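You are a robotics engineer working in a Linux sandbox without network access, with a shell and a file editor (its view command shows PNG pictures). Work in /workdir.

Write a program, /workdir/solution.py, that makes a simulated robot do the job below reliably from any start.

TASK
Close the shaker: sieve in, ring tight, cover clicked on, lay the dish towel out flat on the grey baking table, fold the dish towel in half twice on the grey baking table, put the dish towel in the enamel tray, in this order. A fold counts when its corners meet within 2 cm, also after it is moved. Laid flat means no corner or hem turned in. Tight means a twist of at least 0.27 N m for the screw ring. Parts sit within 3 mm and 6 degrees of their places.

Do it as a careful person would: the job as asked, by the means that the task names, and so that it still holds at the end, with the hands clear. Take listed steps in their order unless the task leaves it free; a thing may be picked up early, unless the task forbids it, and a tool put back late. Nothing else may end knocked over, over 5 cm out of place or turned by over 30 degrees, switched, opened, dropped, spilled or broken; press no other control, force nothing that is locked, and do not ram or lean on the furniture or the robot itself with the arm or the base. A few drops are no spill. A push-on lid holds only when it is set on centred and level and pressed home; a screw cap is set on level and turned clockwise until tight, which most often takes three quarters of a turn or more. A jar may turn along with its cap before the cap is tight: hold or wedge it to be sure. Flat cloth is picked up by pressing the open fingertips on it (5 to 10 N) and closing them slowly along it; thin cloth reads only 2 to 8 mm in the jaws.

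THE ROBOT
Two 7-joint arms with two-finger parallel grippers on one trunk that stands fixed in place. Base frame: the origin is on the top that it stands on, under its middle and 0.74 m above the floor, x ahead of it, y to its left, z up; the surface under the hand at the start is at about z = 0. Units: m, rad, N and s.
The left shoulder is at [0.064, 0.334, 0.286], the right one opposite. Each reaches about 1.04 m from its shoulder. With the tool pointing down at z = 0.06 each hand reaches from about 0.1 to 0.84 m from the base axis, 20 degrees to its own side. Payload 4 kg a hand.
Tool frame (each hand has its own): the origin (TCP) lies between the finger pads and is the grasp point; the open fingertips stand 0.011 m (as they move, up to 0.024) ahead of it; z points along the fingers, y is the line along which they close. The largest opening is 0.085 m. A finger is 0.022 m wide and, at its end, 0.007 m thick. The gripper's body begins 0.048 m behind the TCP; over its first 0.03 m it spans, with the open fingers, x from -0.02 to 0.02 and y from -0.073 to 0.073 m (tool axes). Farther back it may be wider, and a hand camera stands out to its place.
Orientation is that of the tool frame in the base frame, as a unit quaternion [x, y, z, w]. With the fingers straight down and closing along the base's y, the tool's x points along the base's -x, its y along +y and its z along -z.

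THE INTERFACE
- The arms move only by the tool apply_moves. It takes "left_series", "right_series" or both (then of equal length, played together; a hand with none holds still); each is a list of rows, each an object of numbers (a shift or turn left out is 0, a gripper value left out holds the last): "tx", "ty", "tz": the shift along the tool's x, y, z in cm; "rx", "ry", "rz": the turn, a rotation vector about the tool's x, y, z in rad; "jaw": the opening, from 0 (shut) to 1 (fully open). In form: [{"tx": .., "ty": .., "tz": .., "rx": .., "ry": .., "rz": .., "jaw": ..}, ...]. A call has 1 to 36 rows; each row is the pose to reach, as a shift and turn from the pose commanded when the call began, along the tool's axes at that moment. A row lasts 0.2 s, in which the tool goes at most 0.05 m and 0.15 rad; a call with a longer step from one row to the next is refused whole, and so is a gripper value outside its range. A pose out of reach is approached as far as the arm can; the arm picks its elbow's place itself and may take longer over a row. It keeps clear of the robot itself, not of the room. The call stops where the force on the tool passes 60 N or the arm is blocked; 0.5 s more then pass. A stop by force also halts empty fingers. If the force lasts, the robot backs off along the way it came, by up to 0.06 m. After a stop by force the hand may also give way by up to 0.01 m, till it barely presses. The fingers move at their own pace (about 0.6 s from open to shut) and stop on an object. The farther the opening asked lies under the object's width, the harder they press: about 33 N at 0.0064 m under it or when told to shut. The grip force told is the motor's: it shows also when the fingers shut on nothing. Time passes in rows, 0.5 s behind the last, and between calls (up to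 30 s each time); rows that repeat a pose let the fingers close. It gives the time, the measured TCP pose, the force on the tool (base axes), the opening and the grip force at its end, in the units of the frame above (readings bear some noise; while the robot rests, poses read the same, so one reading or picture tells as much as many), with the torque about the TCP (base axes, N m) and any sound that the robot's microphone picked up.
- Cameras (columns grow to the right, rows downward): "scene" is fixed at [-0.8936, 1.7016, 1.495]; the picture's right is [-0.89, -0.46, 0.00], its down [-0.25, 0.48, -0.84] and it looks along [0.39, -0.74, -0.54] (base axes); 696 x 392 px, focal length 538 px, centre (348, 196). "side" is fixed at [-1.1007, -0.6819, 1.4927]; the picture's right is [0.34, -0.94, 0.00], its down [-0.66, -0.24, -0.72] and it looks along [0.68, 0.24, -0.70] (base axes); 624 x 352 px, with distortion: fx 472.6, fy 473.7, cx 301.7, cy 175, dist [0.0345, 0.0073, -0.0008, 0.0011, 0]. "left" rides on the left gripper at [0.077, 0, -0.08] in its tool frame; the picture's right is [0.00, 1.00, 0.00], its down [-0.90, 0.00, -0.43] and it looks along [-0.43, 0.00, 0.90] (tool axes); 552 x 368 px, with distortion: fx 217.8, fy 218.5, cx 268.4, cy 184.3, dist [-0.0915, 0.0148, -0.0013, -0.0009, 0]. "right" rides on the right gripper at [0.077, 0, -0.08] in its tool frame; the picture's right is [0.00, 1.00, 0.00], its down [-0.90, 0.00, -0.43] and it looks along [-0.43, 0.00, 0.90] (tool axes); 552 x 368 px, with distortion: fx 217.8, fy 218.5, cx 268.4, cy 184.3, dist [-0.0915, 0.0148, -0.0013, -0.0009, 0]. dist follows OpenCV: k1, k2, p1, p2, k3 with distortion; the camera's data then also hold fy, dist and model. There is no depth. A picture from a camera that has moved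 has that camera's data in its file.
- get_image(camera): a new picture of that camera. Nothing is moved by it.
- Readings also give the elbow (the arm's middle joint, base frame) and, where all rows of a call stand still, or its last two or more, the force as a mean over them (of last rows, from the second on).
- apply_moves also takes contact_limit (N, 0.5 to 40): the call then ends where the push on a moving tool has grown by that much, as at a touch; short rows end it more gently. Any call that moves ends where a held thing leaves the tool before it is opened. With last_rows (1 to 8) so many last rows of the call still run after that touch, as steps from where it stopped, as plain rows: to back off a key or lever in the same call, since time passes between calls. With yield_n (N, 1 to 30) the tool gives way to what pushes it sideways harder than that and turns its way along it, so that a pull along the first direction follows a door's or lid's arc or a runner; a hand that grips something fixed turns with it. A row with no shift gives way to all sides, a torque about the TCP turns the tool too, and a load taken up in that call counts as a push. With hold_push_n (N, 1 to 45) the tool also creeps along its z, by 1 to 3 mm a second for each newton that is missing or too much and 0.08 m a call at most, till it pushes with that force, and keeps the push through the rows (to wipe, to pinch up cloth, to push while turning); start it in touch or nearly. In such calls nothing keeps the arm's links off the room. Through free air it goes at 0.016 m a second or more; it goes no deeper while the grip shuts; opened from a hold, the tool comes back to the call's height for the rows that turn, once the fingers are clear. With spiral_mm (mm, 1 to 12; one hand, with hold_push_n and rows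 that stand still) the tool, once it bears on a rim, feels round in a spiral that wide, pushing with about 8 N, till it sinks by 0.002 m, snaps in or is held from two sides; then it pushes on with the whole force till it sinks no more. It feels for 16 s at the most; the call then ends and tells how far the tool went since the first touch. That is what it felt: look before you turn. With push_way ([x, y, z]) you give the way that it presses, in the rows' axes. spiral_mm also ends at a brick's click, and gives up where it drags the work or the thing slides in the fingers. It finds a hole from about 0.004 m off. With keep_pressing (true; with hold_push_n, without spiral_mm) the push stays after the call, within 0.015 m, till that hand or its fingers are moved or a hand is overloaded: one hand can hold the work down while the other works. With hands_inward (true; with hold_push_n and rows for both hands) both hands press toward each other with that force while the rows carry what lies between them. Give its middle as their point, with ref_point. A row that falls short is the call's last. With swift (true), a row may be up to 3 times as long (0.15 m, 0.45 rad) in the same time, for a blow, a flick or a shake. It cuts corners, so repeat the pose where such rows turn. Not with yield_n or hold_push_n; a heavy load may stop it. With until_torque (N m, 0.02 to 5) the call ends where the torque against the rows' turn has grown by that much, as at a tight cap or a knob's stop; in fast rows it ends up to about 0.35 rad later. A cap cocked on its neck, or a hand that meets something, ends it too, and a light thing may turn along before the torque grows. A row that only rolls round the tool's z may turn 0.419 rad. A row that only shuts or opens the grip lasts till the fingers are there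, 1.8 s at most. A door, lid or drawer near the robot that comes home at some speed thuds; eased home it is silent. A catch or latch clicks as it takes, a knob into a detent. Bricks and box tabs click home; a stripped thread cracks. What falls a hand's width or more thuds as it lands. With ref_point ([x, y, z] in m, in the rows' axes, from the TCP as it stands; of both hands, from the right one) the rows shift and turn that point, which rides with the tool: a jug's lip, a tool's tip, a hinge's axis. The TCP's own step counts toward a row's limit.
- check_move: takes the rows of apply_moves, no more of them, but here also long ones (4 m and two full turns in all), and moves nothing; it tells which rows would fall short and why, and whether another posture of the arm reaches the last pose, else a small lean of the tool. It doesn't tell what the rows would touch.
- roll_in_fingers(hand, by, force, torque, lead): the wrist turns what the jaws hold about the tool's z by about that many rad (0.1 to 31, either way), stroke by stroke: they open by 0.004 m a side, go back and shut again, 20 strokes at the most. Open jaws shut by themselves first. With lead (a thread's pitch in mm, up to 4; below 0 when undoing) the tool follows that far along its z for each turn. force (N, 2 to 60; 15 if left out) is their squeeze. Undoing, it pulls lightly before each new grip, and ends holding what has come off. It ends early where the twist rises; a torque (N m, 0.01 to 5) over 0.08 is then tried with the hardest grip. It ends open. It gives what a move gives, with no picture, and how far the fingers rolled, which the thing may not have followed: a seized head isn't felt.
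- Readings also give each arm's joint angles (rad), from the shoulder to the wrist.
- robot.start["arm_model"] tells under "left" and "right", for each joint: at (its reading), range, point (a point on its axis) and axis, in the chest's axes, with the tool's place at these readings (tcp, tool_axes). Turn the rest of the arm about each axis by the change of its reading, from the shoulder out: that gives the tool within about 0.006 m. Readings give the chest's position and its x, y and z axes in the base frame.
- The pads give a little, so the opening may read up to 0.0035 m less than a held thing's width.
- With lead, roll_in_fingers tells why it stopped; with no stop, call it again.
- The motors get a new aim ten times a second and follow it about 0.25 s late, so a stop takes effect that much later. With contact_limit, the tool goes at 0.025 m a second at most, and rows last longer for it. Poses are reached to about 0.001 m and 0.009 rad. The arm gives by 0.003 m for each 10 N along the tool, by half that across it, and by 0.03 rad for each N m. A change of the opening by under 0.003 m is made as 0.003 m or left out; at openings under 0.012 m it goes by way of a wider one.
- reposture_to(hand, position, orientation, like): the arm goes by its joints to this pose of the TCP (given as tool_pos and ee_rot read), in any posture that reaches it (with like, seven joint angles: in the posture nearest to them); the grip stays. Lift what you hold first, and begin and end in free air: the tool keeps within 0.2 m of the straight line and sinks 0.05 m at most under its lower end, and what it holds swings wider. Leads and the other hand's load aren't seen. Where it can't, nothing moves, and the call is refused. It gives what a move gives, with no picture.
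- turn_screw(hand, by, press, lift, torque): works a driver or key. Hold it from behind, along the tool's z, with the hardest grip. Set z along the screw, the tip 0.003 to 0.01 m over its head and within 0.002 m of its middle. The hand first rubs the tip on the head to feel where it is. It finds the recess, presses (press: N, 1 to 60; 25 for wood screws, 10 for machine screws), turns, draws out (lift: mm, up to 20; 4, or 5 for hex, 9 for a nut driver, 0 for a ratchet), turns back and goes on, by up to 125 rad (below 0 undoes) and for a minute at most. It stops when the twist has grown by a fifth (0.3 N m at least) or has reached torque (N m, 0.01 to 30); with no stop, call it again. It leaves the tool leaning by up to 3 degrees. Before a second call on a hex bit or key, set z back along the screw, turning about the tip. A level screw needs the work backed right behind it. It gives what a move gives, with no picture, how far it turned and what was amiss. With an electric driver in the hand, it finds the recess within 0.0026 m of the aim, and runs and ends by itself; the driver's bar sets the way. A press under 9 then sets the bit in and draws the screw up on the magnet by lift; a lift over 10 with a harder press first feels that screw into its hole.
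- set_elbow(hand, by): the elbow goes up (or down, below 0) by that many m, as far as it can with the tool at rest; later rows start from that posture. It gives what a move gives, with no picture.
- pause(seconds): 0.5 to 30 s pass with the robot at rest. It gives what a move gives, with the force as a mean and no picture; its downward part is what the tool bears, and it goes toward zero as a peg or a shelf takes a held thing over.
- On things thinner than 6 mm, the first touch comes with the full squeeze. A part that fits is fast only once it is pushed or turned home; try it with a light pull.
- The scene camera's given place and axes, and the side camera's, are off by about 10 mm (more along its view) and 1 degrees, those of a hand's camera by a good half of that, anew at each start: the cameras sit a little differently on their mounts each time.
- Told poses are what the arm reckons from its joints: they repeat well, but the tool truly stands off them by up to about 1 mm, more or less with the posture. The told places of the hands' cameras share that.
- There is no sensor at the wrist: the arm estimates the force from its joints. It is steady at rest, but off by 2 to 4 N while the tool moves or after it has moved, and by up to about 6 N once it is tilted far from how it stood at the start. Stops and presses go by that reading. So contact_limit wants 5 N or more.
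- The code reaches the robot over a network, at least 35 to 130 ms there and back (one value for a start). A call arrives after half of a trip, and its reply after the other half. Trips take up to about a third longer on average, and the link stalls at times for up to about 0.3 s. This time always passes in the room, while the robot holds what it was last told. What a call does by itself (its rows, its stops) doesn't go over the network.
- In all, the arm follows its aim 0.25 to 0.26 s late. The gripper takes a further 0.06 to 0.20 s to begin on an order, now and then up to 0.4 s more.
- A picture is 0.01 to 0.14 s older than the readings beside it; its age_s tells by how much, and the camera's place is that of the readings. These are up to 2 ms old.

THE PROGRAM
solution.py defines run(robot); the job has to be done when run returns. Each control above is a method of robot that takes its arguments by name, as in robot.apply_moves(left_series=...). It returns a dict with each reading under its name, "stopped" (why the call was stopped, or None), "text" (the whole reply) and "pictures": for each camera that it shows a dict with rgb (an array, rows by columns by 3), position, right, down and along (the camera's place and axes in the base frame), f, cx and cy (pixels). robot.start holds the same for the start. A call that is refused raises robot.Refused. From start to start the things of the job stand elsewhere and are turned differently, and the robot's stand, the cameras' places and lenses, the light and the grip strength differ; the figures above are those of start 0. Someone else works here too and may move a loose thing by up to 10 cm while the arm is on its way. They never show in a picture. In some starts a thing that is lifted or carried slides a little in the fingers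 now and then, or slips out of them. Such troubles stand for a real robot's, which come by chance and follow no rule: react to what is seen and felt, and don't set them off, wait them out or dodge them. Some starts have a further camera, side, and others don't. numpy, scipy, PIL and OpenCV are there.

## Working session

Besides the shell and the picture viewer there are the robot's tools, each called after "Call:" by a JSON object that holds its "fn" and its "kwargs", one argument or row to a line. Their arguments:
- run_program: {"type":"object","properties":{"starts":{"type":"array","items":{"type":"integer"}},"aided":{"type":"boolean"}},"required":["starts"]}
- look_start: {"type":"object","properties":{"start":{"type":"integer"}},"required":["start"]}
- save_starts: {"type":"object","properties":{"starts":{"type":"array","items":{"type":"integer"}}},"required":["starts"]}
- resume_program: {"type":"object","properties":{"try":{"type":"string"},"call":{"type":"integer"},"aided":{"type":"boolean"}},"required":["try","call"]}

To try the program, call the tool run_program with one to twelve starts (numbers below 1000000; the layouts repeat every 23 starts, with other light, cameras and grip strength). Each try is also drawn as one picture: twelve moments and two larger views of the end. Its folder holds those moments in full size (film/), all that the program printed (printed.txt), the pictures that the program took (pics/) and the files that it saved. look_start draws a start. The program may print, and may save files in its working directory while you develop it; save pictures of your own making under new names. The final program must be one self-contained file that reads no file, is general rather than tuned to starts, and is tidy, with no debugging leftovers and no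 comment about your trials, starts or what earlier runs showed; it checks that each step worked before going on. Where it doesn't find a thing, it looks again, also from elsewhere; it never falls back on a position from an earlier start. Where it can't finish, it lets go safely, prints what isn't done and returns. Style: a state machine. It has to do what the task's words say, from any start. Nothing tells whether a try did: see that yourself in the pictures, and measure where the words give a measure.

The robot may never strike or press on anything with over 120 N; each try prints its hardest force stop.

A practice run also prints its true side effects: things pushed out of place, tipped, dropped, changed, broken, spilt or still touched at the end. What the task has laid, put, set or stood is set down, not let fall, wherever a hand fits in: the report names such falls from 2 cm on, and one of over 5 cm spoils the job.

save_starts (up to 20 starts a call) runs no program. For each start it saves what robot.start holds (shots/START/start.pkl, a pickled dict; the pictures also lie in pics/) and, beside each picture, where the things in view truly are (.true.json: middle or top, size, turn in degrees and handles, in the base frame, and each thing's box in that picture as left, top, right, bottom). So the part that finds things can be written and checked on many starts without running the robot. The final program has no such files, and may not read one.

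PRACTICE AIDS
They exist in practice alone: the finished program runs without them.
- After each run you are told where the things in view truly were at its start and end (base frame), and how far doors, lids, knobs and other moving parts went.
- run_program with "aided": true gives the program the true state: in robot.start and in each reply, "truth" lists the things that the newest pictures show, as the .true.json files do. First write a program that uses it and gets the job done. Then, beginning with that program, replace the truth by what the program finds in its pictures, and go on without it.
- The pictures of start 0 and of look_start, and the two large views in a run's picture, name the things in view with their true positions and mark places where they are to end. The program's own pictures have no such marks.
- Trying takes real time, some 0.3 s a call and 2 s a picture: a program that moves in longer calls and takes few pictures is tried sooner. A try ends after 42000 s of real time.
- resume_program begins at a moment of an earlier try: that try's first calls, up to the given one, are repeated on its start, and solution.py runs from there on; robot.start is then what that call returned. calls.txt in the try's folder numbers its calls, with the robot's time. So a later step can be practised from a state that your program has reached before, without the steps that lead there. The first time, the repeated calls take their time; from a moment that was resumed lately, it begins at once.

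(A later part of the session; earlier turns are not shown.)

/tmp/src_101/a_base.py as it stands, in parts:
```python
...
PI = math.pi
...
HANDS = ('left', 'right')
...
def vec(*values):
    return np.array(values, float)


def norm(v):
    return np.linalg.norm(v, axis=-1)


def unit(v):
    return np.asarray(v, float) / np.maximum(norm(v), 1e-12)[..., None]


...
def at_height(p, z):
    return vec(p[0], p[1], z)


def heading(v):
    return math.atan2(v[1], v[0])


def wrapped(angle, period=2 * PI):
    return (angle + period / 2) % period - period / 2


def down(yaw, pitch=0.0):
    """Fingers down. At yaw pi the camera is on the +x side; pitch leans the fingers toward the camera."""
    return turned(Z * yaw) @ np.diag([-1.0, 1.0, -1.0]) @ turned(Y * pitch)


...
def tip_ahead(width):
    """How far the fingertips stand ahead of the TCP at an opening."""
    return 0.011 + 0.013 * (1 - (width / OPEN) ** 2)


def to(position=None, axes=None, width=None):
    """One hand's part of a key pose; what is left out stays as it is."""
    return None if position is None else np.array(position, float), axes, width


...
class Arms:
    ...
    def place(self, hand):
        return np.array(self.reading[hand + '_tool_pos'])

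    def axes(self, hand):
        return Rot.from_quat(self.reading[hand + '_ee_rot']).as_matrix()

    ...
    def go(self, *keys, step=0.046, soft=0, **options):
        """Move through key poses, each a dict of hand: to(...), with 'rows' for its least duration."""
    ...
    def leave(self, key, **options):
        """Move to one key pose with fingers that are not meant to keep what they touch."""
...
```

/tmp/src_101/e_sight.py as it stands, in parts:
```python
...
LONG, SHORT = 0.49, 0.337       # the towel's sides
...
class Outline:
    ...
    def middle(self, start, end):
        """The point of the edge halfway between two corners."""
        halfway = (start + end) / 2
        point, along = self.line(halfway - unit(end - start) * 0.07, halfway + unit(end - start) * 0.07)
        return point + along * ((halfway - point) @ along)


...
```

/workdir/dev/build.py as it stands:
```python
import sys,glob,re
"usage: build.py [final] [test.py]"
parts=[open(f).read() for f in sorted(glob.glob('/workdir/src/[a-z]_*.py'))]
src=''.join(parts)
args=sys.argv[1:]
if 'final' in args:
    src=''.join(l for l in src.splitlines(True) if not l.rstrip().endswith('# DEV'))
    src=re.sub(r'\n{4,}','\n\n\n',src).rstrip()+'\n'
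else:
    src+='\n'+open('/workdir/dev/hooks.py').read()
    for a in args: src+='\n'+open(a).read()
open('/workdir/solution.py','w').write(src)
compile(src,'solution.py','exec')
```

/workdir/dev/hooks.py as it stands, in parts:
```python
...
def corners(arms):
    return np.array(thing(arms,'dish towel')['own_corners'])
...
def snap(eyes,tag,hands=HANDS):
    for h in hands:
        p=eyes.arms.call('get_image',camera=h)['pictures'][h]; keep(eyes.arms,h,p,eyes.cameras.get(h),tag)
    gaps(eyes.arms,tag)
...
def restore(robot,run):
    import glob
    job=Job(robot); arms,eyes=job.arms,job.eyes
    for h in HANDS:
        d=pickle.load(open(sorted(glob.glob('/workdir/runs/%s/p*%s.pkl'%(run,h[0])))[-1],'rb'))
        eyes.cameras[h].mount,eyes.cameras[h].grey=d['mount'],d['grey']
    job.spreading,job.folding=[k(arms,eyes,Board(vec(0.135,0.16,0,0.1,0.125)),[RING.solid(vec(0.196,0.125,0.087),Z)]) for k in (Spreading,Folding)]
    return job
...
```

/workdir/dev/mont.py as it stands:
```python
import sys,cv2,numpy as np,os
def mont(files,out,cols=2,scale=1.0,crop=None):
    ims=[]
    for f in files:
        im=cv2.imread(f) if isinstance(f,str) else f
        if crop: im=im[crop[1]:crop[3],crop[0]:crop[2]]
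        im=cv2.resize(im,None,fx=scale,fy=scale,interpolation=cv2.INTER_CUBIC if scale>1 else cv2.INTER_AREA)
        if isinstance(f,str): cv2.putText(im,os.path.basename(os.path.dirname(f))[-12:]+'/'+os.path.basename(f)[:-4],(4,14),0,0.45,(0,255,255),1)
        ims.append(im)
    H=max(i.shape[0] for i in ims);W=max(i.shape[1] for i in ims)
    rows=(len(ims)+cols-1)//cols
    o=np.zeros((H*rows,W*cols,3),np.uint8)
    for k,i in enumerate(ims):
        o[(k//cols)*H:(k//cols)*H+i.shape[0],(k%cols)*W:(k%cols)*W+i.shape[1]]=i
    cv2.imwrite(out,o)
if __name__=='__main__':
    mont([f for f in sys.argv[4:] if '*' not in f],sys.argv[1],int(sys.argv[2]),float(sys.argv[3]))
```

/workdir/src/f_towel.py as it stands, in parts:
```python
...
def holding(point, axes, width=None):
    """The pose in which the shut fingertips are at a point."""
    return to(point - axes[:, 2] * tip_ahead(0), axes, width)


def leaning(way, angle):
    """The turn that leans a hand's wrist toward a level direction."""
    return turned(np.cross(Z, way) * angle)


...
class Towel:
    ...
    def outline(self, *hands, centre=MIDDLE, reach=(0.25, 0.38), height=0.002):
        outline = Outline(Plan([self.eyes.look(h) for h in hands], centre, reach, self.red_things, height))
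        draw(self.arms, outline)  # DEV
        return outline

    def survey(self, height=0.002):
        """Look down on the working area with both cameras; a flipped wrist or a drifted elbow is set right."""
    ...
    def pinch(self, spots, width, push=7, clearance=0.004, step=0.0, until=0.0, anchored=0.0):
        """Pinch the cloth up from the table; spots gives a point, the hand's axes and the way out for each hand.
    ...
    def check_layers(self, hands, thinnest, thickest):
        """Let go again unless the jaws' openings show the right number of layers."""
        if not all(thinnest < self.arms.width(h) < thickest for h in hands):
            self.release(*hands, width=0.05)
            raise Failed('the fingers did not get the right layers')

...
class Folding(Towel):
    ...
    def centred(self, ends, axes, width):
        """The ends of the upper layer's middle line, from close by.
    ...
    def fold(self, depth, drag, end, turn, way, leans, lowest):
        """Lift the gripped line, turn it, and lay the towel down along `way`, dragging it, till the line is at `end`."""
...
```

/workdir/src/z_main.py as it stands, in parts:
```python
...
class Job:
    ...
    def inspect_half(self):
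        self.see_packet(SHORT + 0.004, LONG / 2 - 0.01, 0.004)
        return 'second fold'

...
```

```bash
cd /workdir; for d in runs/101_start2{01,02,05,06,08,10,11}; do echo == $d; awk '/STATE first fold/{p=1} /STATE untangle/{p=0} p' $d/log.txt | grep -E "^(STATE (first|second|put)|GAPS (survey|towed)|TRAY|INSIDE|FAILED)|w0.00[2-9].* w0.00[2-9]" | sed -e 's/F\[[^]]*\]//g' | awk '/apply/{if(!a++)print;next}{a=0;print}' | cut -c1-150; done
```

```text
== runs/101_start201
STATE first fold call 200 t 329.4
204 apply t=338.8(43) l [0.6414, -0.0166, 0.0276]  w0.0022 g40 r [0.343, -0.0054, 0.0262]  w0.0022 g38
GAPS survey (623 -97 15) (616 -95 11) (276 -93 2) (286 -96 2) 01:8 32:10 03:337 12:340 02:347 13:330 0.53
STATE second fold call 220 t 357.9
231 apply t=379.5(64) l [0.4511, 0.1263, 0.0295]  w0.0037 g41 r [0.4496, -0.045, 0.0293]  w0.0037 g13
TRAY [0.176, -0.659, 0.0] 26 0.7237
GAPS survey (560 72 23) (553 75 21) (561 78 1) (562 67 1) 01:7 32:11 03:22 12:21 02:22 13:23 0.26
STATE put away call 244 t 400.8
GAPS towed (196 -524 37) (194 -523 35) (197 -517 27) (203 -514 14) 01:2 32:14 03:26 12:10 02:12 13:24 0.25
GAPS survey (196 -524 37) (194 -523 35) (197 -517 27) (203 -514 14) 01:2 32:14 03:26 12:10 02:12 13:24 0.26
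TRAY [0.176, -0.659, 0.0] 26 0.6593
INSIDE 0.0009 True
TRAY [0.176, -0.659, 0.0] 26 0.6593
== runs/101_start202
STATE first fold call 214 t 368.0
218 apply t=377.5(27) l [0.6402, 0.0074, 0.0285]  w0.0023 g32 r [0.3454, 0.0002, 0.027]  w0.0021 g31
GAPS survey (278 -98 12) (281 -96 6) (622 -103 1) (617 -101 12) 01:7 32:12 03:339 12:341 02:344 13:336 0.51
STATE second fold call 233 t 394.9
244 apply t=415.0(63) l [0.4528, 0.1276, 0.0284]  w0.0036 g35 r [0.4469, -0.0691, 0.0286]  w0.0036 g5
TRAY [0.134, -0.56, 0.0] -2 0.7181
GAPS survey (569 57 1) (546 85 1) (546 91 8) (554 74 16) 01:36 32:20 03:27 12:9 02:41 13:20 0.27
STATE put away call 257 t 435.5
GAPS towed (228 -464 5) (198 -441 6) (195 -439 21) (206 -457 22) 01:37 32:21 03:28 12:15 02:44 13:24 0.25
GAPS survey (228 -464 5) (199 -441 6) (195 -439 21) (207 -456 22) 01:37 32:20 03:28 12:15 02:44 13:23 0.26
TRAY [0.134, -0.56, 0.0] -2 0.6327
INSIDE 0.0219 False
TRAY [0.134, -0.56, 0.0] -2 0.6327
FAILED inspect tray the towel does not lie inside the tray
FAILED inspect the towel is not in view
== runs/101_start205
STATE first fold call 389 t 618.1
393 apply t=627.0(55) l [0.6465, -0.0036, 0.0279]  w0.0023 g35 r [0.3493, 0.0033, 0.0272]  w0.0023 g39
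GAPS survey (280 -99 1) (277 -95 1) (625 -102 1) (621 -101 8) 01:5 32:8 03:341 12:348 02:345 13:344 0.52
STATE second fold call 408 t 642.3
419 apply t=661.4(71) l [0.4553, 0.1261, 0.0301]  w0.0036 g39 r [0.4511, -0.0478, 0.0276]  w0.0023 g9
FAILED second fold the fingers did not get the right layers
GAPS survey (293 -100 1) (288 -95 1) (610 -104 1) (606 -102 8) 01:7 32:8 03:313 12:322 02:317 13:318 0.47
GAPS survey (293 -100 1) (288 -95 1) (610 -104 1) (606 -102 8) 01:7 32:8 03:313 12:322 02:317 13:318 0.47
FAILED inspect half the corners do not meet
== runs/101_start206
STATE first fold call 304 t 510.4
308 apply t=528.5(122) l [0.6509, 0.0176, 0.0276]  w0.0053 g5 r [0.3542, 0.0353, 0.0266]  w0.0025 g41
GAPS survey (620 -100 7) (615 -95 1) (274 -91 1) (282 -93 3) 01:9 32:8 03:338 12:341 02:346 13:333 0.51
STATE second fold call 323 t 546.1
334 apply t=561.5(23) l [0.4473, 0.123, 0.0294]  w0.0035 g42 r [0.4469, -0.0665, 0.0299]  w0.0035 g41
TRAY [0.167, -0.662, 0.0] 2 0.6947
GAPS survey (550 72 14) (541 77 6) (547 79 6) (558 60 5) 01:13 32:21 03:17 12:6 02:11 13:24 0.27
STATE put away call 347 t 581.0
GAPS towed (262 -559 19) (258 -550 13) (263 -548 9) (277 -567 12) 01:11 32:23 03:18 12:6 02:14 13:25 0.25
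GAPS survey (263 -559 19) (259 -550 13) (263 -548 9) (277 -567 12) 01:11 32:23 03:17 12:6 02:14 13:24 0.27
TRAY [0.167, -0.662, 0.0] 2 0.6402
INSIDE -0.0087 True
TRAY [0.167, -0.662, 0.0] 2 0.6402
== runs/101_start208
STATE first fold call 288 t 483.7
292 apply t=503.2(162) l [0.6409, -0.0024, 0.0273]  w0.0048 g5 r [0.3412, -0.0071, 0.0267]  w0.0040 g11
GAPS survey (626 -103 8) (621 -101 3) (278 -95 1) (285 -98 1) 01:7 32:7 03:341 12:343 02:348 13:336 0.52
STATE second fold call 308 t 520.3
320 apply t=536.8(50) l [0.4518, 0.1232, 0.0334]  w0.0032 g36 r [0.4507, -0.0694, 0.0351]  w0.0036 g36
TRAY [0.173, -0.554, 0.0] -2 0.7791
GAPS survey (550 77 14) (546 84 6) (546 84 4) (554 67 4) 01:11 32:18 03:14 12:2 02:12 13:18 0.27
STATE put away call 333 t 557.0
GAPS towed (253 -462 18) (259 -448 15) (261 -448 10) (270 -465 11) 01:15 32:19 03:18 12:5 02:18 13:20 0.25
GAPS survey (253 -462 19) (260 -448 15) (261 -448 10) (270 -465 11) 01:16 32:19 03:19 12:5 02:18 13:20 0.27
TRAY [0.173, -0.554, 0.0] -2 0.7011
INSIDE 0.0047 True
TRAY [0.173, -0.554, 0.0] -2 0.7011
== runs/101_start210
STATE first fold call 153 t 264.0
157 apply t=272.6(22) l [0.6438, -0.004, 0.0269]  w0.0024 g30 r [0.3479, -0.0084, 0.0265]  w0.0032 g26
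GAPS survey (286 -99 17) (287 -92 1) (627 -99 2) (623 -101 7) 01:17 32:6 03:337 12:340 02:341 13:336 0.52
STATE second fold call 172 t 288.2
183 apply t=307.3(71) l [0.456, 0.127, 0.0272]  w0.0038 g30 r [0.4525, -0.0701, 0.0275]  w0.0028 g5
FAILED second fold the fingers did not get the right layers
GAPS survey (298 -99 16) (299 -93 1) (623 -94 2) (610 -99 7) 01:16 32:14 03:312 12:324 02:325 13:311 0.48
GAPS survey (298 -99 16) (299 -93 1) (623 -94 2) (610 -99 7) 01:16 32:14 03:312 12:324 02:325 13:311 0.48
FAILED inspect half the corners do not meet
GAPS survey (298 -99 16) (299 -93 1) (623 -94 2) (610 -99 7) 01:16 32:14 03:312 12:324 02:325 13:311 0.48
STATE first fold call 344 t 574.2
348 apply t=583.5(27) l [0.6501, -0.005, 0.0269]  w0.0024 g30 r [0.3548, 0.0027, 0.0272]  w0.0024 g29
GAPS survey (284 -96 27) (285 -85 18) (625 -101 2) (618 -99 5) 01:14 32:7 03:334 12:340 02:341 13:333 0.52
STATE second fold call 363 t 599.1
375 apply t=615.0(19) l [0.4551, 0.1254, 0.0333]  w0.0035 g31 r [0.451, -0.0689, 0.0341]  w0.0032 g30
TRAY [0.131, -0.596, 0.0] 0 0.752
GAPS survey (556 78 1) (540 84 3) (549 88 19) (543 73 25) 01:17 32:17 03:27 12:18 02:21 13:24 0.27
STATE put away call 388 t 634.5
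GAPS towed (211 -490 5) (200 -484 11) (202 -483 23) (202 -496 22) 01:13 32:13 03:20 12:12 02:21 13:16 0.25
GAPS survey (213 -490 5) (201 -484 11) (204 -483 23) (204 -496 22) 01:14 32:13 03:20 12:12 02:21 13:16 0.26
TRAY [0.128, -0.593, 0.0] 0 0.6463
INSIDE 0.017 True
TRAY [0.128, -0.593, 0.0] 0 0.6463
FAILED inspect tray the towel does not lie inside the tray
== runs/101_start211
STATE first fold call 113 t 208.6
117 apply t=227.3(113) l [0.6546, -0.0039, 0.0281]  w0.0072 g10 r [0.3599, -0.0024, 0.0269]  w0.0029 g27
GAPS survey (629 -98 2) (623 -98 1) (278 -96 1) (293 -100 3) 01:6 32:15 03:336 12:345 02:351 13:330 0.5
STATE second fold call 132 t 244.9
143 apply t=263.0(28) l [0.4524, 0.1247, 0.0298]  w0.0035 g35 r [0.4563, -0.0456, 0.0293]  w0.0023 g36
FAILED second fold the fingers did not get the right layers
GAPS survey (610 -101 2) (606 -102 1) (293 -98 1) (313 -102 3) 01:4 32:20 03:297 12:313 02:317 13:293 0.46
GAPS survey (610 -101 2) (606 -102 1) (293 -98 1) (313 -102 3) 01:4 32:20 03:297 12:313 02:317 13:293 0.46
FAILED inspect half the corners do not meet
GAPS survey (610 -101 2) (606 -102 1) (293 -98 1) (313 -102 3) 01:4 32:20 03:297 12:313 02:317 13:293 0.46
```

```bash
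cd /workdir; ls runs/101_start211 | grep -v "^p[0-9]" ; ls -d /tmp/src_* ; ls runs | awk -F_ '{print $1}' | uniq | tail -45 | tr '\n' ' '; ls dev *.md *.txt 2>/dev/null | tr '\n' ' '; for d in runs/0[89]*; do f=$d/solution.py; [ -f $f ] && { echo "== $d"; sed -n '/^def nearest_corner/,$p' $f | tail -n +5 | head -0; }; done | head -3
```

```text
calls.txt
film
film.png
log.txt
pics
printed.txt
solution.py
/tmp/src_067
/tmp/src_068
/tmp/src_075
/tmp/src_078
/tmp/src_086
/tmp/src_093
/tmp/src_095
/tmp/src_100
/tmp/src_101
057 058 059 060 061 062 063 064 065 066 067 068 069 070 071 072 073 074 075 076 077 078 079 080 081 082 083 084 085 086 087 088 089 090 091 092 093 094 095 096 097 098 099 100 101 dev: build.py cfeat.py cfeat2.py cset.py cshow.py dry.py e_sight_air.py f_towel_air.py f_towel_v1.py fold_head.py fold_tail.py g.sh geo.py hooks.py l.sh last.sh lib0.py lib1.py lib2.py mont.py off.py shear.py spreads.py state_200.pkl state_201.pkl state_202.pkl state_203.pkl state_204.pkl state_206.pkl state_207.pkl state_208.pkl state_209.pkl state_210.pkl state_211.pkl state_3.pkl state_6.pkl sum.sh sv.py t.py t1.py t_const.py t_parts.py t_parts2.py t_plan.py t_tips.py top.py tow.py x.sh == runs/080_start4
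== runs/081_start4
== runs/082_start4
```

```bash
cd /workdir; python3 dev/mont.py v/m.png 4 0.8 $(for s in 202 208 201 211; do d=runs/101_start$s; c=$(grep "STATE second" $d/log.txt | head -1 | awk '{print $5}'); for t in rshut rclosed rapex rlanded; do ls $d/p*$t.png | awk -v c=$c -F/p '{n=substr($2,1,3)+0; if(n>c){print; exit}}' | grep . || echo $d/p$(printf %03d $((c+2)))*r.png; done; done) 2>&1 | tail -3
```

```text
(no output)
```

View /workdir/v/m.png

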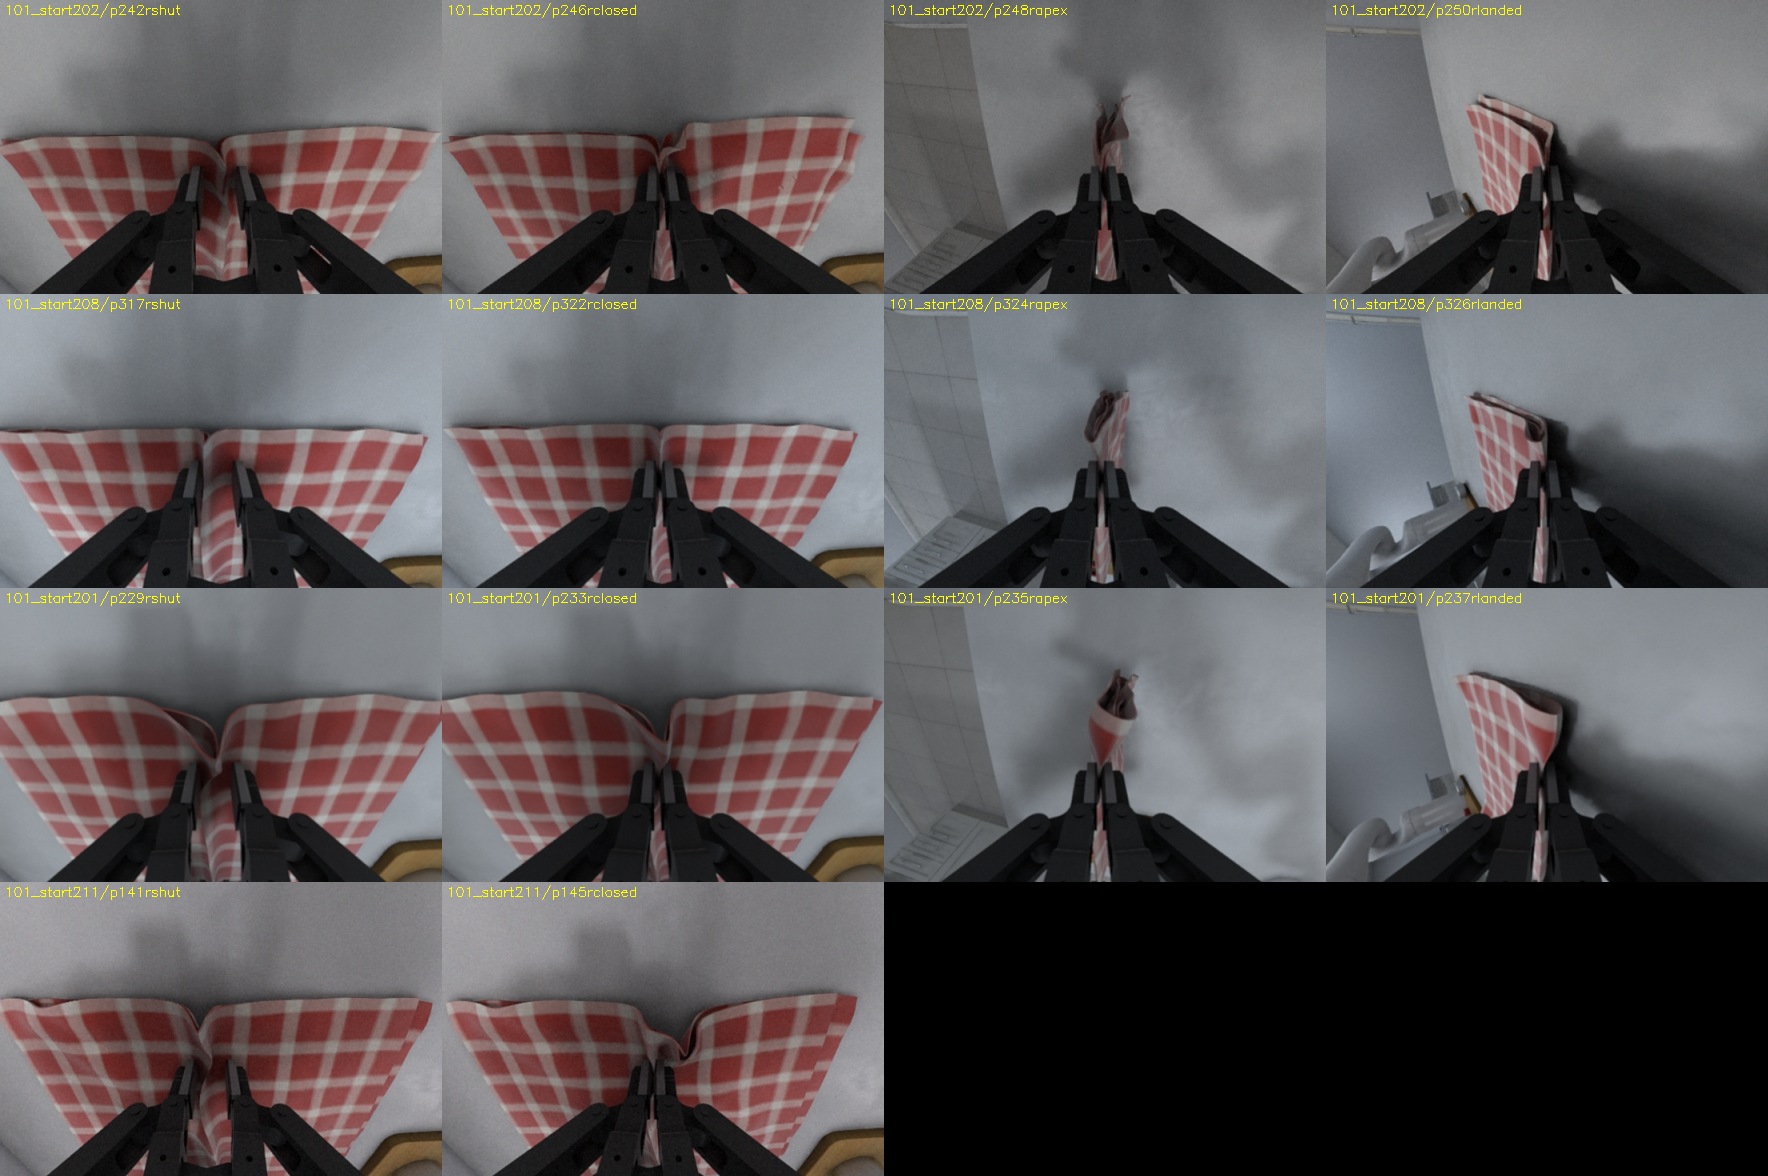

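```bash
cd /workdir; for d in runs/06[5-9]* runs/07* runs/08* runs/09*; do f=$d/solution.py; grep -q "STATE second" $d/log.txt || continue; echo "== $d"; sed -n '/def second_fold(self, outline/,/def [a-z_]*(self[,)]/p' $f | grep -E "grip_line|pinch|self.fold\(" | cut -c9-150 | head -2;  awk '/STATE second/{p=1} p' $d/log.txt | grep -E "^GAPS survey" | head -1 | cut -c13-130; done 2>&1 | head -90
```

```text
== runs/068_start8
self.grip_line(ends, dict.fromkeys(HANDS, down(yaw)), 0.069, 0.006, (0.0028, 0.009))
self.fold(SHORT / 2 - 0.015, vec(0.44, -0.045, 0), wrapped(heading(way) - PI / 2 - yaw), way, 0.7)
(305 -91 10) (309 -87 8) (615 -92 1) (602 -92 13) 01:6 32:17 03:297 12:306 02:310 13:293 0.43
== runs/068_start9
self.grip_line(ends, dict.fromkeys(HANDS, down(yaw)), 0.069, 0.006, (0.0028, 0.009))
self.fold(SHORT / 2 - 0.015, vec(0.44, -0.045, 0), wrapped(heading(way) - PI / 2 - yaw), way, 0.7)
(596 -101 2) (598 -95 1) (286 -89 1) (307 -96 9) 01:6 32:23 03:289 12:312 02:310 13:291 0.46
== runs/075_start4
self.grip_line(ends, dict.fromkeys(HANDS, down(yaw)), 0.069, 0.006, 0.0028)
self.fold(SHORT / 2 - 0.015, vec(0.44, -0.045, 0), wrapped(heading(way) - PI / 2 - yaw), way, 0.7)
(531 109 15) (403 181 1) (451 56 1) (536 67 1) 01:147 32:85 03:44 12:133 02:96 13:175 0.31
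== runs/077_start4
self.grip_line(ends, dict.fromkeys(HANDS, down(yaw)), 0.069, 0.006, 0.0028)
self.fold(SHORT / 2 - 0.015, vec(0.44, -0.045, 0), wrapped(heading(way) - PI / 2 - yaw), way, 0.7)
(522 126 2) (518 127 2) (531 122 1) (535 70 1) 01:4 32:52 03:57 12:13 02:9 13:59 0.27
== runs/078_start4
self.grip_line(ends, dict.fromkeys(HANDS, down(yaw)), 0.078, 0.006, 0.0028)
self.fold(SHORT / 2 - 0.015, vec(0.44, -0.06, 0), wrapped(heading(way) - PI / 2 - yaw), way, (0.7, 0.9), 0.009)
(541 89 3) (540 91 1) (519 121 1) (532 61 1) 01:3 32:61 03:29 12:36 02:38 13:31 0.28
== runs/079_start4
self.grip_line(ends, dict.fromkeys(HANDS, down(yaw + PI / 2)), 0.0018, push=8, clearance=0.006, step=0.003, anchored=True)
self.fold(SHORT / 2 - 0.006, vec(0.44, -0.06, 0), wrapped(heading(way) - PI / 2 - yaw), way, (0.7, 0.9), 0.016)
(542 102 1) (499 61 3) (499 130 1) (548 33 1) 01:59 32:108 03:69 12:69 02:51 13:56 0.25
== runs/080_start4
self.grip_line(ends, dict.fromkeys(HANDS, down(yaw + PI / 2)), 0.0018, push=8, clearance=0.006, step=0.003, anchored=True)
self.fold(SHORT / 2 - 0.006, vec(0.44, -0.06, 0), wrapped(heading(way) - PI / 2 - yaw), way, (0.7, 0.9), 0.016)
(623 -104 1) (615 -105 1) (288 -98 1) (284 -101 4) 01:8 32:5 03:339 12:327 02:335 13:331 0.5
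== runs/081_start4
(559 -82 126) (550 -82 112) (556 111 4) (561 96 1) 01:16 32:16 03:217 12:221 02:228 13:210 0.32
== runs/088_start4
self.grip_line(ends, dict.fromkeys(HANDS, down(yaw)), getattr(self, 'opening', 0.073), 0.006, 0.0028)
self.fold(SHORT / 2 - 0.015, vec(0.44, -0.06, 0), wrapped(heading(way) - PI / 2 - yaw), way, (0.7, 0.9), 0.009)
(540 91 7) (538 93 2) (527 125 3) (552 78 1) 01:5 32:53 03:18 12:33 02:36 13:20 0.28
== runs/089_start4
self.grip_line(ends, dict.fromkeys(HANDS, down(yaw)), 0.082, 0.006, 0.0028)
self.fold(SHORT / 2 - 0.015, vec(0.44, -0.06, 0), wrapped(heading(way) - PI / 2 - yaw), way, (0.7, 0.9), 0.009)
(624 -102 5) (622 -100 1) (278 -97 1) (285 -98 3) 01:4 32:7 03:339 12:344 02:346 13:337 0.52
== runs/090_start4
self.grip_line(ends, dict.fromkeys(HANDS, down(yaw)), getattr(self, 'opening', 0.082), 0.006, 0.0028)
self.fold(SHORT / 2 - 0.015, vec(0.44, -0.06, 0), wrapped(heading(way) - PI / 2 - yaw), way, (0.7, 0.9), 0.009)
== runs/091_start4
self.grip_line(ends, dict.fromkeys(HANDS, down(yaw)), getattr(self, 'opening', 0.082), 0.006, 0.0028)
self.fold(SHORT / 2 - 0.015, vec(0.44, -0.06, 0), wrapped(heading(way) - PI / 2 - yaw), way, (0.7, 0.9), 0.009)
== runs/092_start4
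self.grip_line(ends, dict.fromkeys(HANDS, down(yaw)), getattr(self, 'opening', 0.082), 0.006, 0.0028)
self.fold(SHORT / 2 - 0.015, vec(0.44, -0.06, 0), wrapped(heading(way) - PI / 2 - yaw), way, (0.7, 0.9), 0.009)
== runs/094_start4
self.grip_line(ends, dict.fromkeys(HANDS, down(yaw)), 0.052, 0.006, 0.0028)
self.fold(SHORT / 2 - 0.015, vec(0.44, -0.06, 0), wrapped(heading(way) - PI / 2 - yaw), way, (0.7, 0.9), 0.009)
(543 106 5) (542 111 2) (544 110 1) (531 78 1) 01:5 32:34 03:30 12:2 02:5 13:34 0.26
== runs/095_start4
self.grip_line(ends, dict.fromkeys(HANDS, down(yaw)), 0.052, 0.006, 0.0028)
self.fold(SHORT / 2 - 0.015, vec(0.44, -0.06, 0), wrapped(heading(way) - PI / 2 - yaw), way, (0.7, 0.9), 0.009)
(545 101 7) (544 107 1) (541 113 1) (527 84 1) 01:8 32:32 03:25 12:6 02:13 13:28 0.27
== runs/096_start4
self.grip_line(ends, dict.fromkeys(HANDS, down(yaw)), 0.052, 0.006, 0.0028)
self.fold(SHORT / 2 - 0.015, vec(0.44, -0.09, 0), wrapped(heading(way) - PI / 2 - yaw), way, (0.7, 0.9), 0.009)
(538 77 6) (538 81 1) (540 78 1) (533 45 1) 01:6 32:33 03:32 12:3 02:5 13:36 0.26
== runs/097_start4
self.grip_line(ends, dict.fromkeys(HANDS, down(yaw)), 0.052, 0.006, 0.0028)
self.fold(SHORT / 2 - 0.015, vec(0.44, -0.09, 0), wrapped(heading(way) - PI / 2 - yaw), way, (0.7, 0.9), 0.009)
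(540 80 7) (541 83 3) (542 83 1) (547 63 1) 01:5 32:20 03:19 12:2 02:7 13:20 0.26
== runs/098_start4
self.grip_line(ends, dict.fromkeys(HANDS, down(yaw)), 0.052, 0.006, 0.0028)
self.fold(SHORT / 2 - 0.015, vec(0.44, -0.09, 0), wrapped(heading(way) - PI / 2 - yaw), way, (0.7, 0.9), 0.009)
(535 80 6) (533 85 1) (536 83 1) (541 63 1) 01:7 32:20 03:18 12:3 02:5 13:23 0.27
== runs/099_start4
self.grip_line(ends, dict.fromkeys(HANDS, down(yaw)), 0.052, 0.006, 0.0028)
self.fold(SHORT / 2 - 0.015, vec(0.44, -0.09, 0), wrapped(heading(way) - PI / 2 - yaw), way, (0.7, 0.9), 0.009)
(546 82 7) (546 85 2) (548 83 1) (551 69 1) 01:5 32:14 03:15 12:3 02:6 13:16 0.27
```

```bash
cd /workdir; for d in runs/07[6-9]* runs/08[0-9]* runs/09[0-3]*; do f=$d/solution.py; echo "== $d"; awk '/^def run\(robot\)/{n++} n>=2' $f | grep -v "^ *$" | cut -c1-190 | head -14;  done 2>&1 | awk '!s[$0]++' | head -110; grep -h "^CENTRED" runs/101_start2{01,02,05,06,08,10,11}/log.txt
```

```text
== runs/076_start4
def run(robot):
    job=restore(robot,'068_start4'); job.until=600; job.flaws=np.zeros(4,bool); job.stop=('second fold','untangle','spread'); job.run('inspect')
    f,arms=job.folding,job.arms; outline,corners=job.outline,job.corners
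    left, right = sorted((outline.middle(*corners[:2]), outline.middle(*corners[2:])), key=lambda end: -end[1])
    job.skew=-0.003
    job.stop=('untangle','spread','first fold'); job.run('second fold')
== runs/077_start4
    if job.visits['second fold']:
        job.skew=-0.003
        job.stop=('untangle','spread','first fold'); job.run('second fold')
== runs/078_start4
    job=restore(robot,'068_start4'); job.until=620; job.stop=('inspect corners',); job.run('inspect')
    job.spreading.smooth([('right',(job.corners[3],outward(job.corners)[3]))],0.0125)
    job.flaws=np.zeros(4,bool); job.stop=('untangle','spread','inspect'); job.run('inspect corners')
== runs/079_start4
== runs/080_start4
    job.flaws=np.zeros(4,bool); job.stop=('untangle','spread','inspect','second fold'); job.run('inspect corners')
    f,arms,eyes=job.folding,job.arms,job.eyes
    def named(c):
        return dict(zip(('nr','nl','fr','fl'),[int(np.argmax(c@v)) for v in((-1,-1,0),(-1,1,0),(1,-1,0),(1,1,0))]))
    c=job.corners; n=named(c)
    # trial at the near edge
    P,out,spots=edge_spots(c,n['nl'],n['nr'],0.034,0.040)
    f.pinch(spots,0.040,8,0.005,step=0.002,anchored=True)
    arms.leave({**{h: to(arms.place(h)+Z*0.009,width=0) for h in HANDS},'rows':4})
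    arms.leave({h: to(arms.place(h)+Z*0.04-out*0.01) for h in HANDS}); snap(eyes,'up')
    arms.leave({h: to(arms.place(h)-Z*0.04+out*0.01) for h in HANDS})
== runs/081_start4
    job=restore(robot,'068_start4'); job.until=620; job.stop=('untangle','spread','inspect'); job.run('inspect half')
== runs/082_start4
    job=restore(robot,'068_start4'); job.inspect_half(); second(job.folding, job.corners, 0.035, -0.004)
    job.folding.survey(0.008)
== runs/083_start4
== runs/084_start4
    job=restore(robot,'068_start4'); job.inspect_half(); second(job.folding, job.corners, 0.04, -0.004)
== runs/085_start4
    job=restore(robot,'068_start4')
    for _ in range(3):
        job.inspect_half()
        try: second(job.folding, job.corners, 0.04, -0.004); break
        except Failed as e: say('FAILED',e)
== runs/086_start4
        try: second(job.folding, job.corners); break
== runs/087_start4
    job.inspect()
    for push, by in ((10, 0.008), (20, 0.012)):
        stretch(job.spreading, job.corners, push, by)
        job.inspect()
== runs/088_start4
    job.until=720; job.stop=('find tray','spread','untangle')
    job.run('inspect')
== runs/089_start4
    job.until=720; job.stop=('find tray','spread','untangle','inspect')
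    job.run('inspect half')
== runs/090_start4
    n=int(os.getcwd().split('/')[-1][:3])
    job.folding.opening, job.folding.until = {90:(0.082,0.028),91:(0.076,0.022),92:(0.052,0.022)}[n]
    job.visits['second fold']=7
== runs/091_start4
== runs/092_start4
== runs/093_start4
    job.until=720; job.stop=('spread','untangle','inspect'); job.folding.trace=1
    job.run('find tray')
CENTRED [[454, 144, 0], [451, -101, 0]] [2.5, 3.3, -1.0, 2.8]
CENTRED [[454, 144, 0], [446, -102, 0]] [1.0, -3.6, -1.0, -4.8]
CENTRED [[453, 143, 0], [450, -103, 0]] [-2.7, -7.3, -2.0, -4.0]
CENTRED [[451, 140, 0], [450, -99, 0]] [3.3, 4.2, 0.5, 4.3]
CENTRED [[452, 141, 0], [451, -102, 0]] [1.0, 0.7, -0.2, 2.9]
CENTRED [[455, 144, 0], [450, -102, 0]] [-1.2, -6.0, -1.2, -6.6]
CENTRED [[456, 144, 0], [446, -102, 0]] [-0.2, -6.0, 2.0, -8.2]
CENTRED [[455, 142, 0], [452, -100, 0]] [3.3, 5.6, 0.5, -2.2]
```

```bash
cd /workdir; cat > dev/t.py <<'EOF'
class V:
    inset=0.032; tow_width,anchored=0.065,0
def line(job):
    f=job.folding; outline,corners=job.outline,job.corners
    ends = dict(zip(HANDS, sorted((outline.middle(*corners[:2]), outline.middle(*corners[2:])), key=lambda end: -end[1])))
    yaw = heading(ends['left'] - ends['right'])
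    return f.centred(ends, down(yaw), 0.052), yaw
def run(robot):
    job=restore(robot,'101_start211'); job.inspect_half(); f,arms,eyes=job.folding,job.arms,job.eyes
    ends,yaw=line(job); along=unit(ends['left']-ends['right'])
    f.pinch({'left':(ends['left']-along*0.017,down(yaw),along)},0.052,10,0.006)
    p=arms.place('left')
    for h in (0.04,0.08,0.12):
        arms.go({'left':to(p+Z*h)}); snap(eyes,'up%d'%(h*1000),['right'])
EOF
python3 dev/build.py dev/t.py; grep -n "STATE inspect half" runs/101_start211/log.txt; sed -n 127,134p runs/101_start211/calls.txt | cut -c1-100
```

```text
160:STATE inspect half call 129 t 241.3
186:STATE inspect half call 148 t 268.0
127 238.4 s get_image
128 239.5 s apply_moves
129 241.3 s apply_moves
130 244.9 s apply_moves
131 245.0 s get_image
132 245.2 s get_image
133 248.9 s apply_moves
134 253.1 s apply_moves
```

Call:
{"fn": "resume_program", "kwargs": {
  "try": "101_start211",
  "call": 130,
  "aided": true
}}

```text
start 211: the program ran to its end; ended at 263 s after 17 calls; force stops 0; side effects: dish towel is still touched; picture: runs/102_start211/film.png
truly, at the start (base frame, m): sieve top middle [0.263, 0.229, 0.018], turned -85.0 degrees; screw ring middle [0.047, 0.229, 0.02], turned -90.0 degrees; dust cover middle [0.08, 0.115, 0.019], turned -90.0 degrees; dish towel middle [0.193, -0.237, 0.025], its own corners [[0.267, -0.345, 0.001], [0.157, -0.23, 0.001], [0.082, -0.209, 0.013], [0.257, -0.311, 0.041]], 16% lying open; grey baking table top [0.33, -0.23, 0.0], turned 90.0 degrees; towel tray top [0.133, -0.55, 0.004], turned -100.0 degrees; shaker can middle [0.195, 0.125, 0.055], turned -90.0 degrees
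truly, at the end (base frame, m): sieve top middle [0.263, 0.229, 0.018], turned -85.0 degrees; screw ring middle [0.047, 0.229, 0.02], turned -90.0 degrees; dust cover middle [0.08, 0.115, 0.019], turned -90.0 degrees; dish towel middle [0.451, 0.067, 0.036], its own corners [[0.593, -0.025, 0.002], [0.588, -0.027, 0.001], [0.291, 0.018, 0.001], [0.303, 0.007, 0.003]], 32% lying open; grey baking table top [0.33, -0.23, 0.0], turned 90.0 degrees; towel tray top [0.133, -0.55, 0.004], turned -100.0 degrees; shaker can middle [0.195, 0.125, 0.055], turned -90.0 degrees; small drying board middle [0.135, 0.16, 0.006], turned -90.0 degrees
truly, parts that move: pink mailer right outer wall turns from 90 (shut) to 0 (open) degrees: -0 at the start, -0 to -0 on the way, -0 at the end; pink mailer right front ear turns from 90 (shut) to 0 (open) degrees: -0 at the start, -0 to -0 on the way, -0 at the end; pink mailer right inner wall turns from 90 (shut) to 0 (open) degrees: 0 at the start, 0 to 0 on the way, 0 at the end; pink mailer front wall turns from 90 (shut) to 0 (open) degrees: 0 at the start, 0 to 0 on the way, 0 at the end; pink mailer left inner wall turns from 90 (shut) to 0 (open) degrees: 0 at the start, 0 to 0 on the way, 0 at the end; pink mailer left outer wall turns from 90 (shut) to 0 (open) degrees: 0 at the start, 0 to 0 on the way, 0 at the end; pink mailer left front ear turns from 90 (shut) to 0 (open) degrees: -0 at the start, -0 to -0 on the way, -0 at the end
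```

```bash
cd /workdir; d=$(ls -d runs/102_*); grep -E "^(GAPS|FAILED|CENTRED)" $d/log.txt | cut -c1-150; python3 dev/mont.py v/m.png 3 1 $d/p*rup*.png
```

```text
GAPS survey (629 -98 2) (623 -98 1) (278 -96 1) (293 -100 3) 01:6 32:15 03:336 12:345 02:351 13:330 0.5
CENTRED [[455, 142, 0], [453, -100, 0]] [3.3, 5.7, 1.0, -1.6]
GAPS shut (626 -87 2) (620 -88 1) (277 -67 1) (291 -74 3) 01:6 32:15 03:335 12:343 02:349 13:329 0.47
GAPS up40 (621 -79 2) (615 -80 1) (275 -54 1) (289 -61 3) 01:6 32:15 03:332 12:340 02:346 13:326 0.46
GAPS up80 (611 -55 2) (606 -57 1) (278 -14 1) (291 -23 3) 01:5 32:15 03:321 12:330 02:335 13:316 0.4
GAPS up120 (593 -25 2) (588 -27 1) (291 18 1) (303 7 3) 01:5 32:16 03:291 12:300 02:305 13:287 0.32
```

View /workdir/v/m.png

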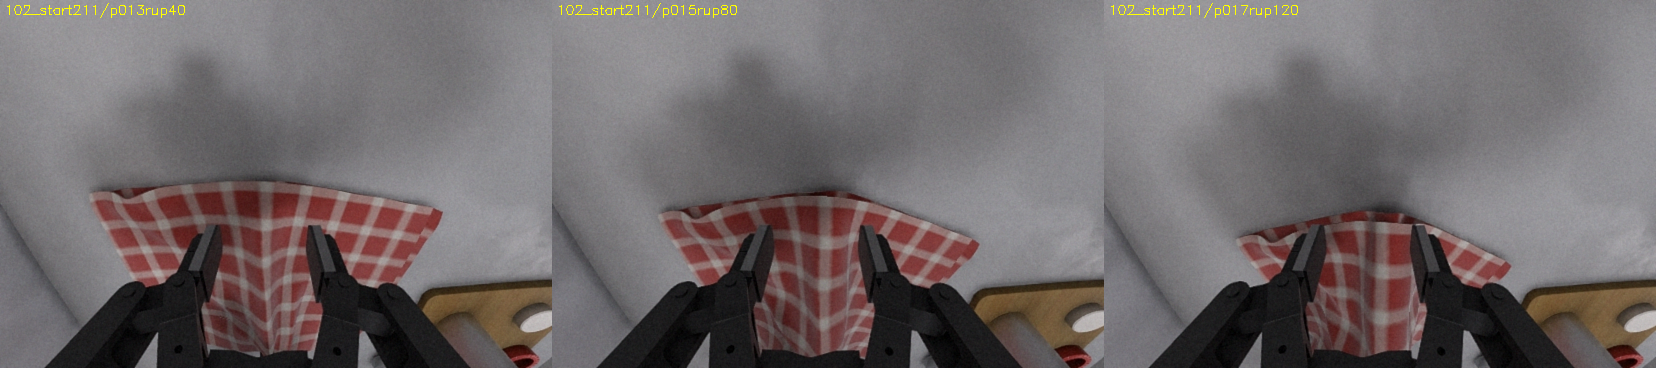

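```bash
cd /workdir; cat > dev/t.py <<'EOF'
class V:
    inset=0.032; tow_width,anchored=0.065,0
def line(job):
    f=job.folding; outline,corners=job.outline,job.corners
    ends = dict(zip(HANDS, sorted((outline.middle(*corners[:2]), outline.middle(*corners[2:])), key=lambda end: -end[1])))
    yaw = heading(ends['left'] - ends['right'])
    return f.centred(ends, down(yaw), 0.052), yaw
def tent(f,ends,yaw,slope=0.42,inset=0.036,width=0.05,low=0.004):
    arms,eyes=f.arms,f.eyes; along=unit(ends['left']-ends['right']); axes=down(yaw); pin=at_height(ends['right']+along*0.003,0)
    arms.leave({'right':holding(at_height(pin,0.03),axes,0)})
    arms.leave({'right':holding(at_height(pin,0.0005),axes,0)})
    f.pinch({'left':(ends['left']-along*0.017,axes,along)},0.046,10,0.006)
    p=arms.place('left'); tilt=leaning(-along,slope)
    arms.go(*[{'left':to(pin+leaning(-along,slope*u)@(p-pin),leaning(-along,slope*u*0.5)@axes)} for u in (0.3,0.6,1)]); snap(eyes,'up',['right'])
    half=leaning(-along,slope*0.5)@axes
    def pose(w,z): return to(at_height(pin+along*(inset-0.003),z+0.011*math.sin(slope*0.5))-half[:,2]*tip_ahead(w),half,w)
    arms.leave({'right':to(arms.place('right')+Z*0.025)})
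    arms.leave({'right':to(pose(width,0.04)[0]-along*0.01,half,width),'rows':3})
    arms.leave({'right':pose(width,low)}); snap(eyes,'down',['right'])
    arms.go(*[{'right':pose(w,low)} for w in (0.04,0.03,0.02,0.01,0,0,0)]); snap(eyes,'shut',['right'])
    tips={h:arms.place(h)+arms.axes(h)[:,2]*tip_ahead(0) for h in HANDS}; d=tips['left']-tips['right']
    arms.go({'left':holding(tips['left']+along*0.01,axes),'right':holding(tips['left']+along*(0.01-norm(d))+Z*0.004,axes)}); snap(eyes,'level',['right'])
def run(robot):
    job=restore(robot,'101_start211'); job.inspect_half(); f,arms,eyes=job.folding,job.arms,job.eyes
    ends,yaw=line(job); way=unit(vec(0.1,-1,0))
    tent(f,ends,yaw)
    f.check_layers(HANDS,0.0028,0.007)
    f.fold(SHORT / 2 - 0.012, 0.13, vec(0.44, -0.09, 0), wrapped(heading(way) - PI / 2 - yaw), way, (0.7, 0.9), 0.009)
    f.survey(0.008)
EOF
python3 dev/build.py dev/t.py; cat > dev/r.sh <<'EOF'
cd /workdir; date; d=$(ls -d runs/* | tail -1); grep -E "^(GAPS|FAILED|CENTRED|CORNER|BEND|STATE)|REFUSED|stopped" $d/log.txt | cut -c1-140; grep -E "apply.* w0.00[1-9]" $d/log.txt | tail -${1:-4} | cut -c1-170; tail -3 $d/printed.txt; python3 dev/mont.py v/m.png 4 0.8 $(ls $d/p*r[a-z]*.png) $(ls $d/p*r.png | tail -1)
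EOF
```

```text
(no output)
```

Call:
{"fn": "resume_program", "kwargs": {
  "try": "101_start211",
  "call": 130,
  "aided": true
}}

```text
start 211: the program ran to its end; ended at 291 s after 32 calls; force stops 0; side effects: none; picture: runs/103_start211/film.png
truly, at the start (base frame, m): sieve top middle [0.263, 0.229, 0.018], turned -85.0 degrees; screw ring middle [0.047, 0.229, 0.02], turned -90.0 degrees; dust cover middle [0.08, 0.115, 0.019], turned -90.0 degrees; dish towel middle [0.193, -0.237, 0.025], its own corners [[0.267, -0.345, 0.001], [0.157, -0.23, 0.001], [0.082, -0.209, 0.013], [0.257, -0.311, 0.041]], 16% lying open; grey baking table top [0.33, -0.23, 0.0], turned 90.0 degrees; towel tray top [0.133, -0.55, 0.004], turned -100.0 degrees; shaker can middle [0.195, 0.125, 0.055], turned -90.0 degrees
truly, at the end (base frame, m): sieve top middle [0.263, 0.229, 0.018], turned -85.0 degrees; screw ring middle [0.047, 0.229, 0.02], turned -90.0 degrees; dust cover middle [0.08, 0.115, 0.019], turned -90.0 degrees; dish towel middle [0.449, -0.018, 0.004], its own corners [[0.558, 0.071, 0.006], [0.548, 0.091, 0.006], [0.549, 0.086, 0.005], [0.568, 0.048, 0.002]], 27% lying open; grey baking table top [0.33, -0.23, 0.0], turned 90.0 degrees; towel tray top [0.133, -0.55, 0.004], turned -100.0 degrees; shaker can middle [0.195, 0.125, 0.055], turned -90.0 degrees; small drying board middle [0.135, 0.16, 0.006], turned -90.0 degrees
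truly, parts that move: pink mailer left outer wall turns from 90 (shut) to 0 (open) degrees: 0 at the start, 0 to 0 on the way, 0 at the end; pink mailer left inner wall turns from 90 (shut) to 0 (open) degrees: 0 at the start, 0 to 0 on the way, 0 at the end; pink mailer left front ear turns from 90 (shut) to 0 (open) degrees: -0 at the start, -0 to -0 on the way, -0 at the end; pink mailer front wall turns from 90 (shut) to 0 (open) degrees: 0 at the start, 0 to 0 on the way, 0 at the end
```

```bash
sh /workdir/dev/r.sh 8
```

```text
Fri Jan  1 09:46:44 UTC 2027
GAPS survey (629 -98 2) (623 -98 1) (278 -96 1) (293 -100 3) 01:6 32:15 03:336 12:345 02:351 13:330 0.5
CENTRED [[455, 142, 0], [454, -100, 0]] [3.5, 6.0, 1.8, -1.1]
GAPS shut (629 -86 2) (623 -88 1) (278 -85 1) (293 -90 3) 01:6 32:15 03:336 12:345 02:351 13:330 0.48
GAPS up (625 -66 2) (620 -69 1) (281 -67 1) (295 -74 3) 01:5 32:15 03:330 12:339 02:344 13:325 0.42
GAPS down (624 -66 2) (619 -68 1) (282 -66 1) (295 -74 3) 01:5 32:15 03:329 12:337 02:342 13:324 0.42
GAPS shut (606 -75 2) (611 -70 1) (296 -71 1) (314 -80 3) 01:7 32:20 03:292 12:315 02:310 13:297 0.39
GAPS level (564 -110 2) (568 -106 1) (350 -110 1) (376 -116 3) 01:5 32:26 03:188 12:218 02:214 13:192 0.3
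GAPS apex (546 219 38) (538 204 18) (540 202 19) (539 199 46) 01:26 32:27 03:22 12:2 02:26 13:28 0.06
GAPS landed (558 71 6) (547 90 6) (549 85 5) (568 48 2) 01:21 32:41 03:25 12:5 02:16 13:47 0.26
GAPS survey (558 71 6) (548 91 6) (549 86 5) (568 48 2) 01:22 32:42 03:25 12:5 02:17 13:47 0.27
12 apply t=261.9(30) l [0.4534, 0.1236, 0.0263] F[1.5, 0.4, 9.4] w0.0035 g35
14 apply t=263.2(10) l [0.4534, 0.0948, 0.1083] F[-1.4, 0.0, 1.6] w0.0035 g35
20 apply t=274.5(49) r [0.4572, -0.0685, 0.0299] F[0.4, 0.1, 0.0] w0.0084 g33
22 apply t=275.8(8) l [0.4533, 0.1089, 0.1097] F[1.5, -0.4, 3.2] w0.0035 g35 r [0.4561, -0.0725, 0.1128] F[0.0, 1.4, -2.2] w0.0032 g14
24 apply t=280.5(42) l [0.3216, 0.1817, 0.208] F[0.5, 0.2, 2.4] w0.0035 g35 r [0.5029, 0.2029, 0.2065] F[-1.1, -0.8, -0.7] w0.0032 g15
26 apply t=283.9(30) l [0.3516, -0.117, 0.0267] F[1.1, -0.5, 5.0] w0.0035 g36 r [0.5331, -0.0976, 0.0249] F[-0.1, 0.1, 0.5] w0.0032 g14
```

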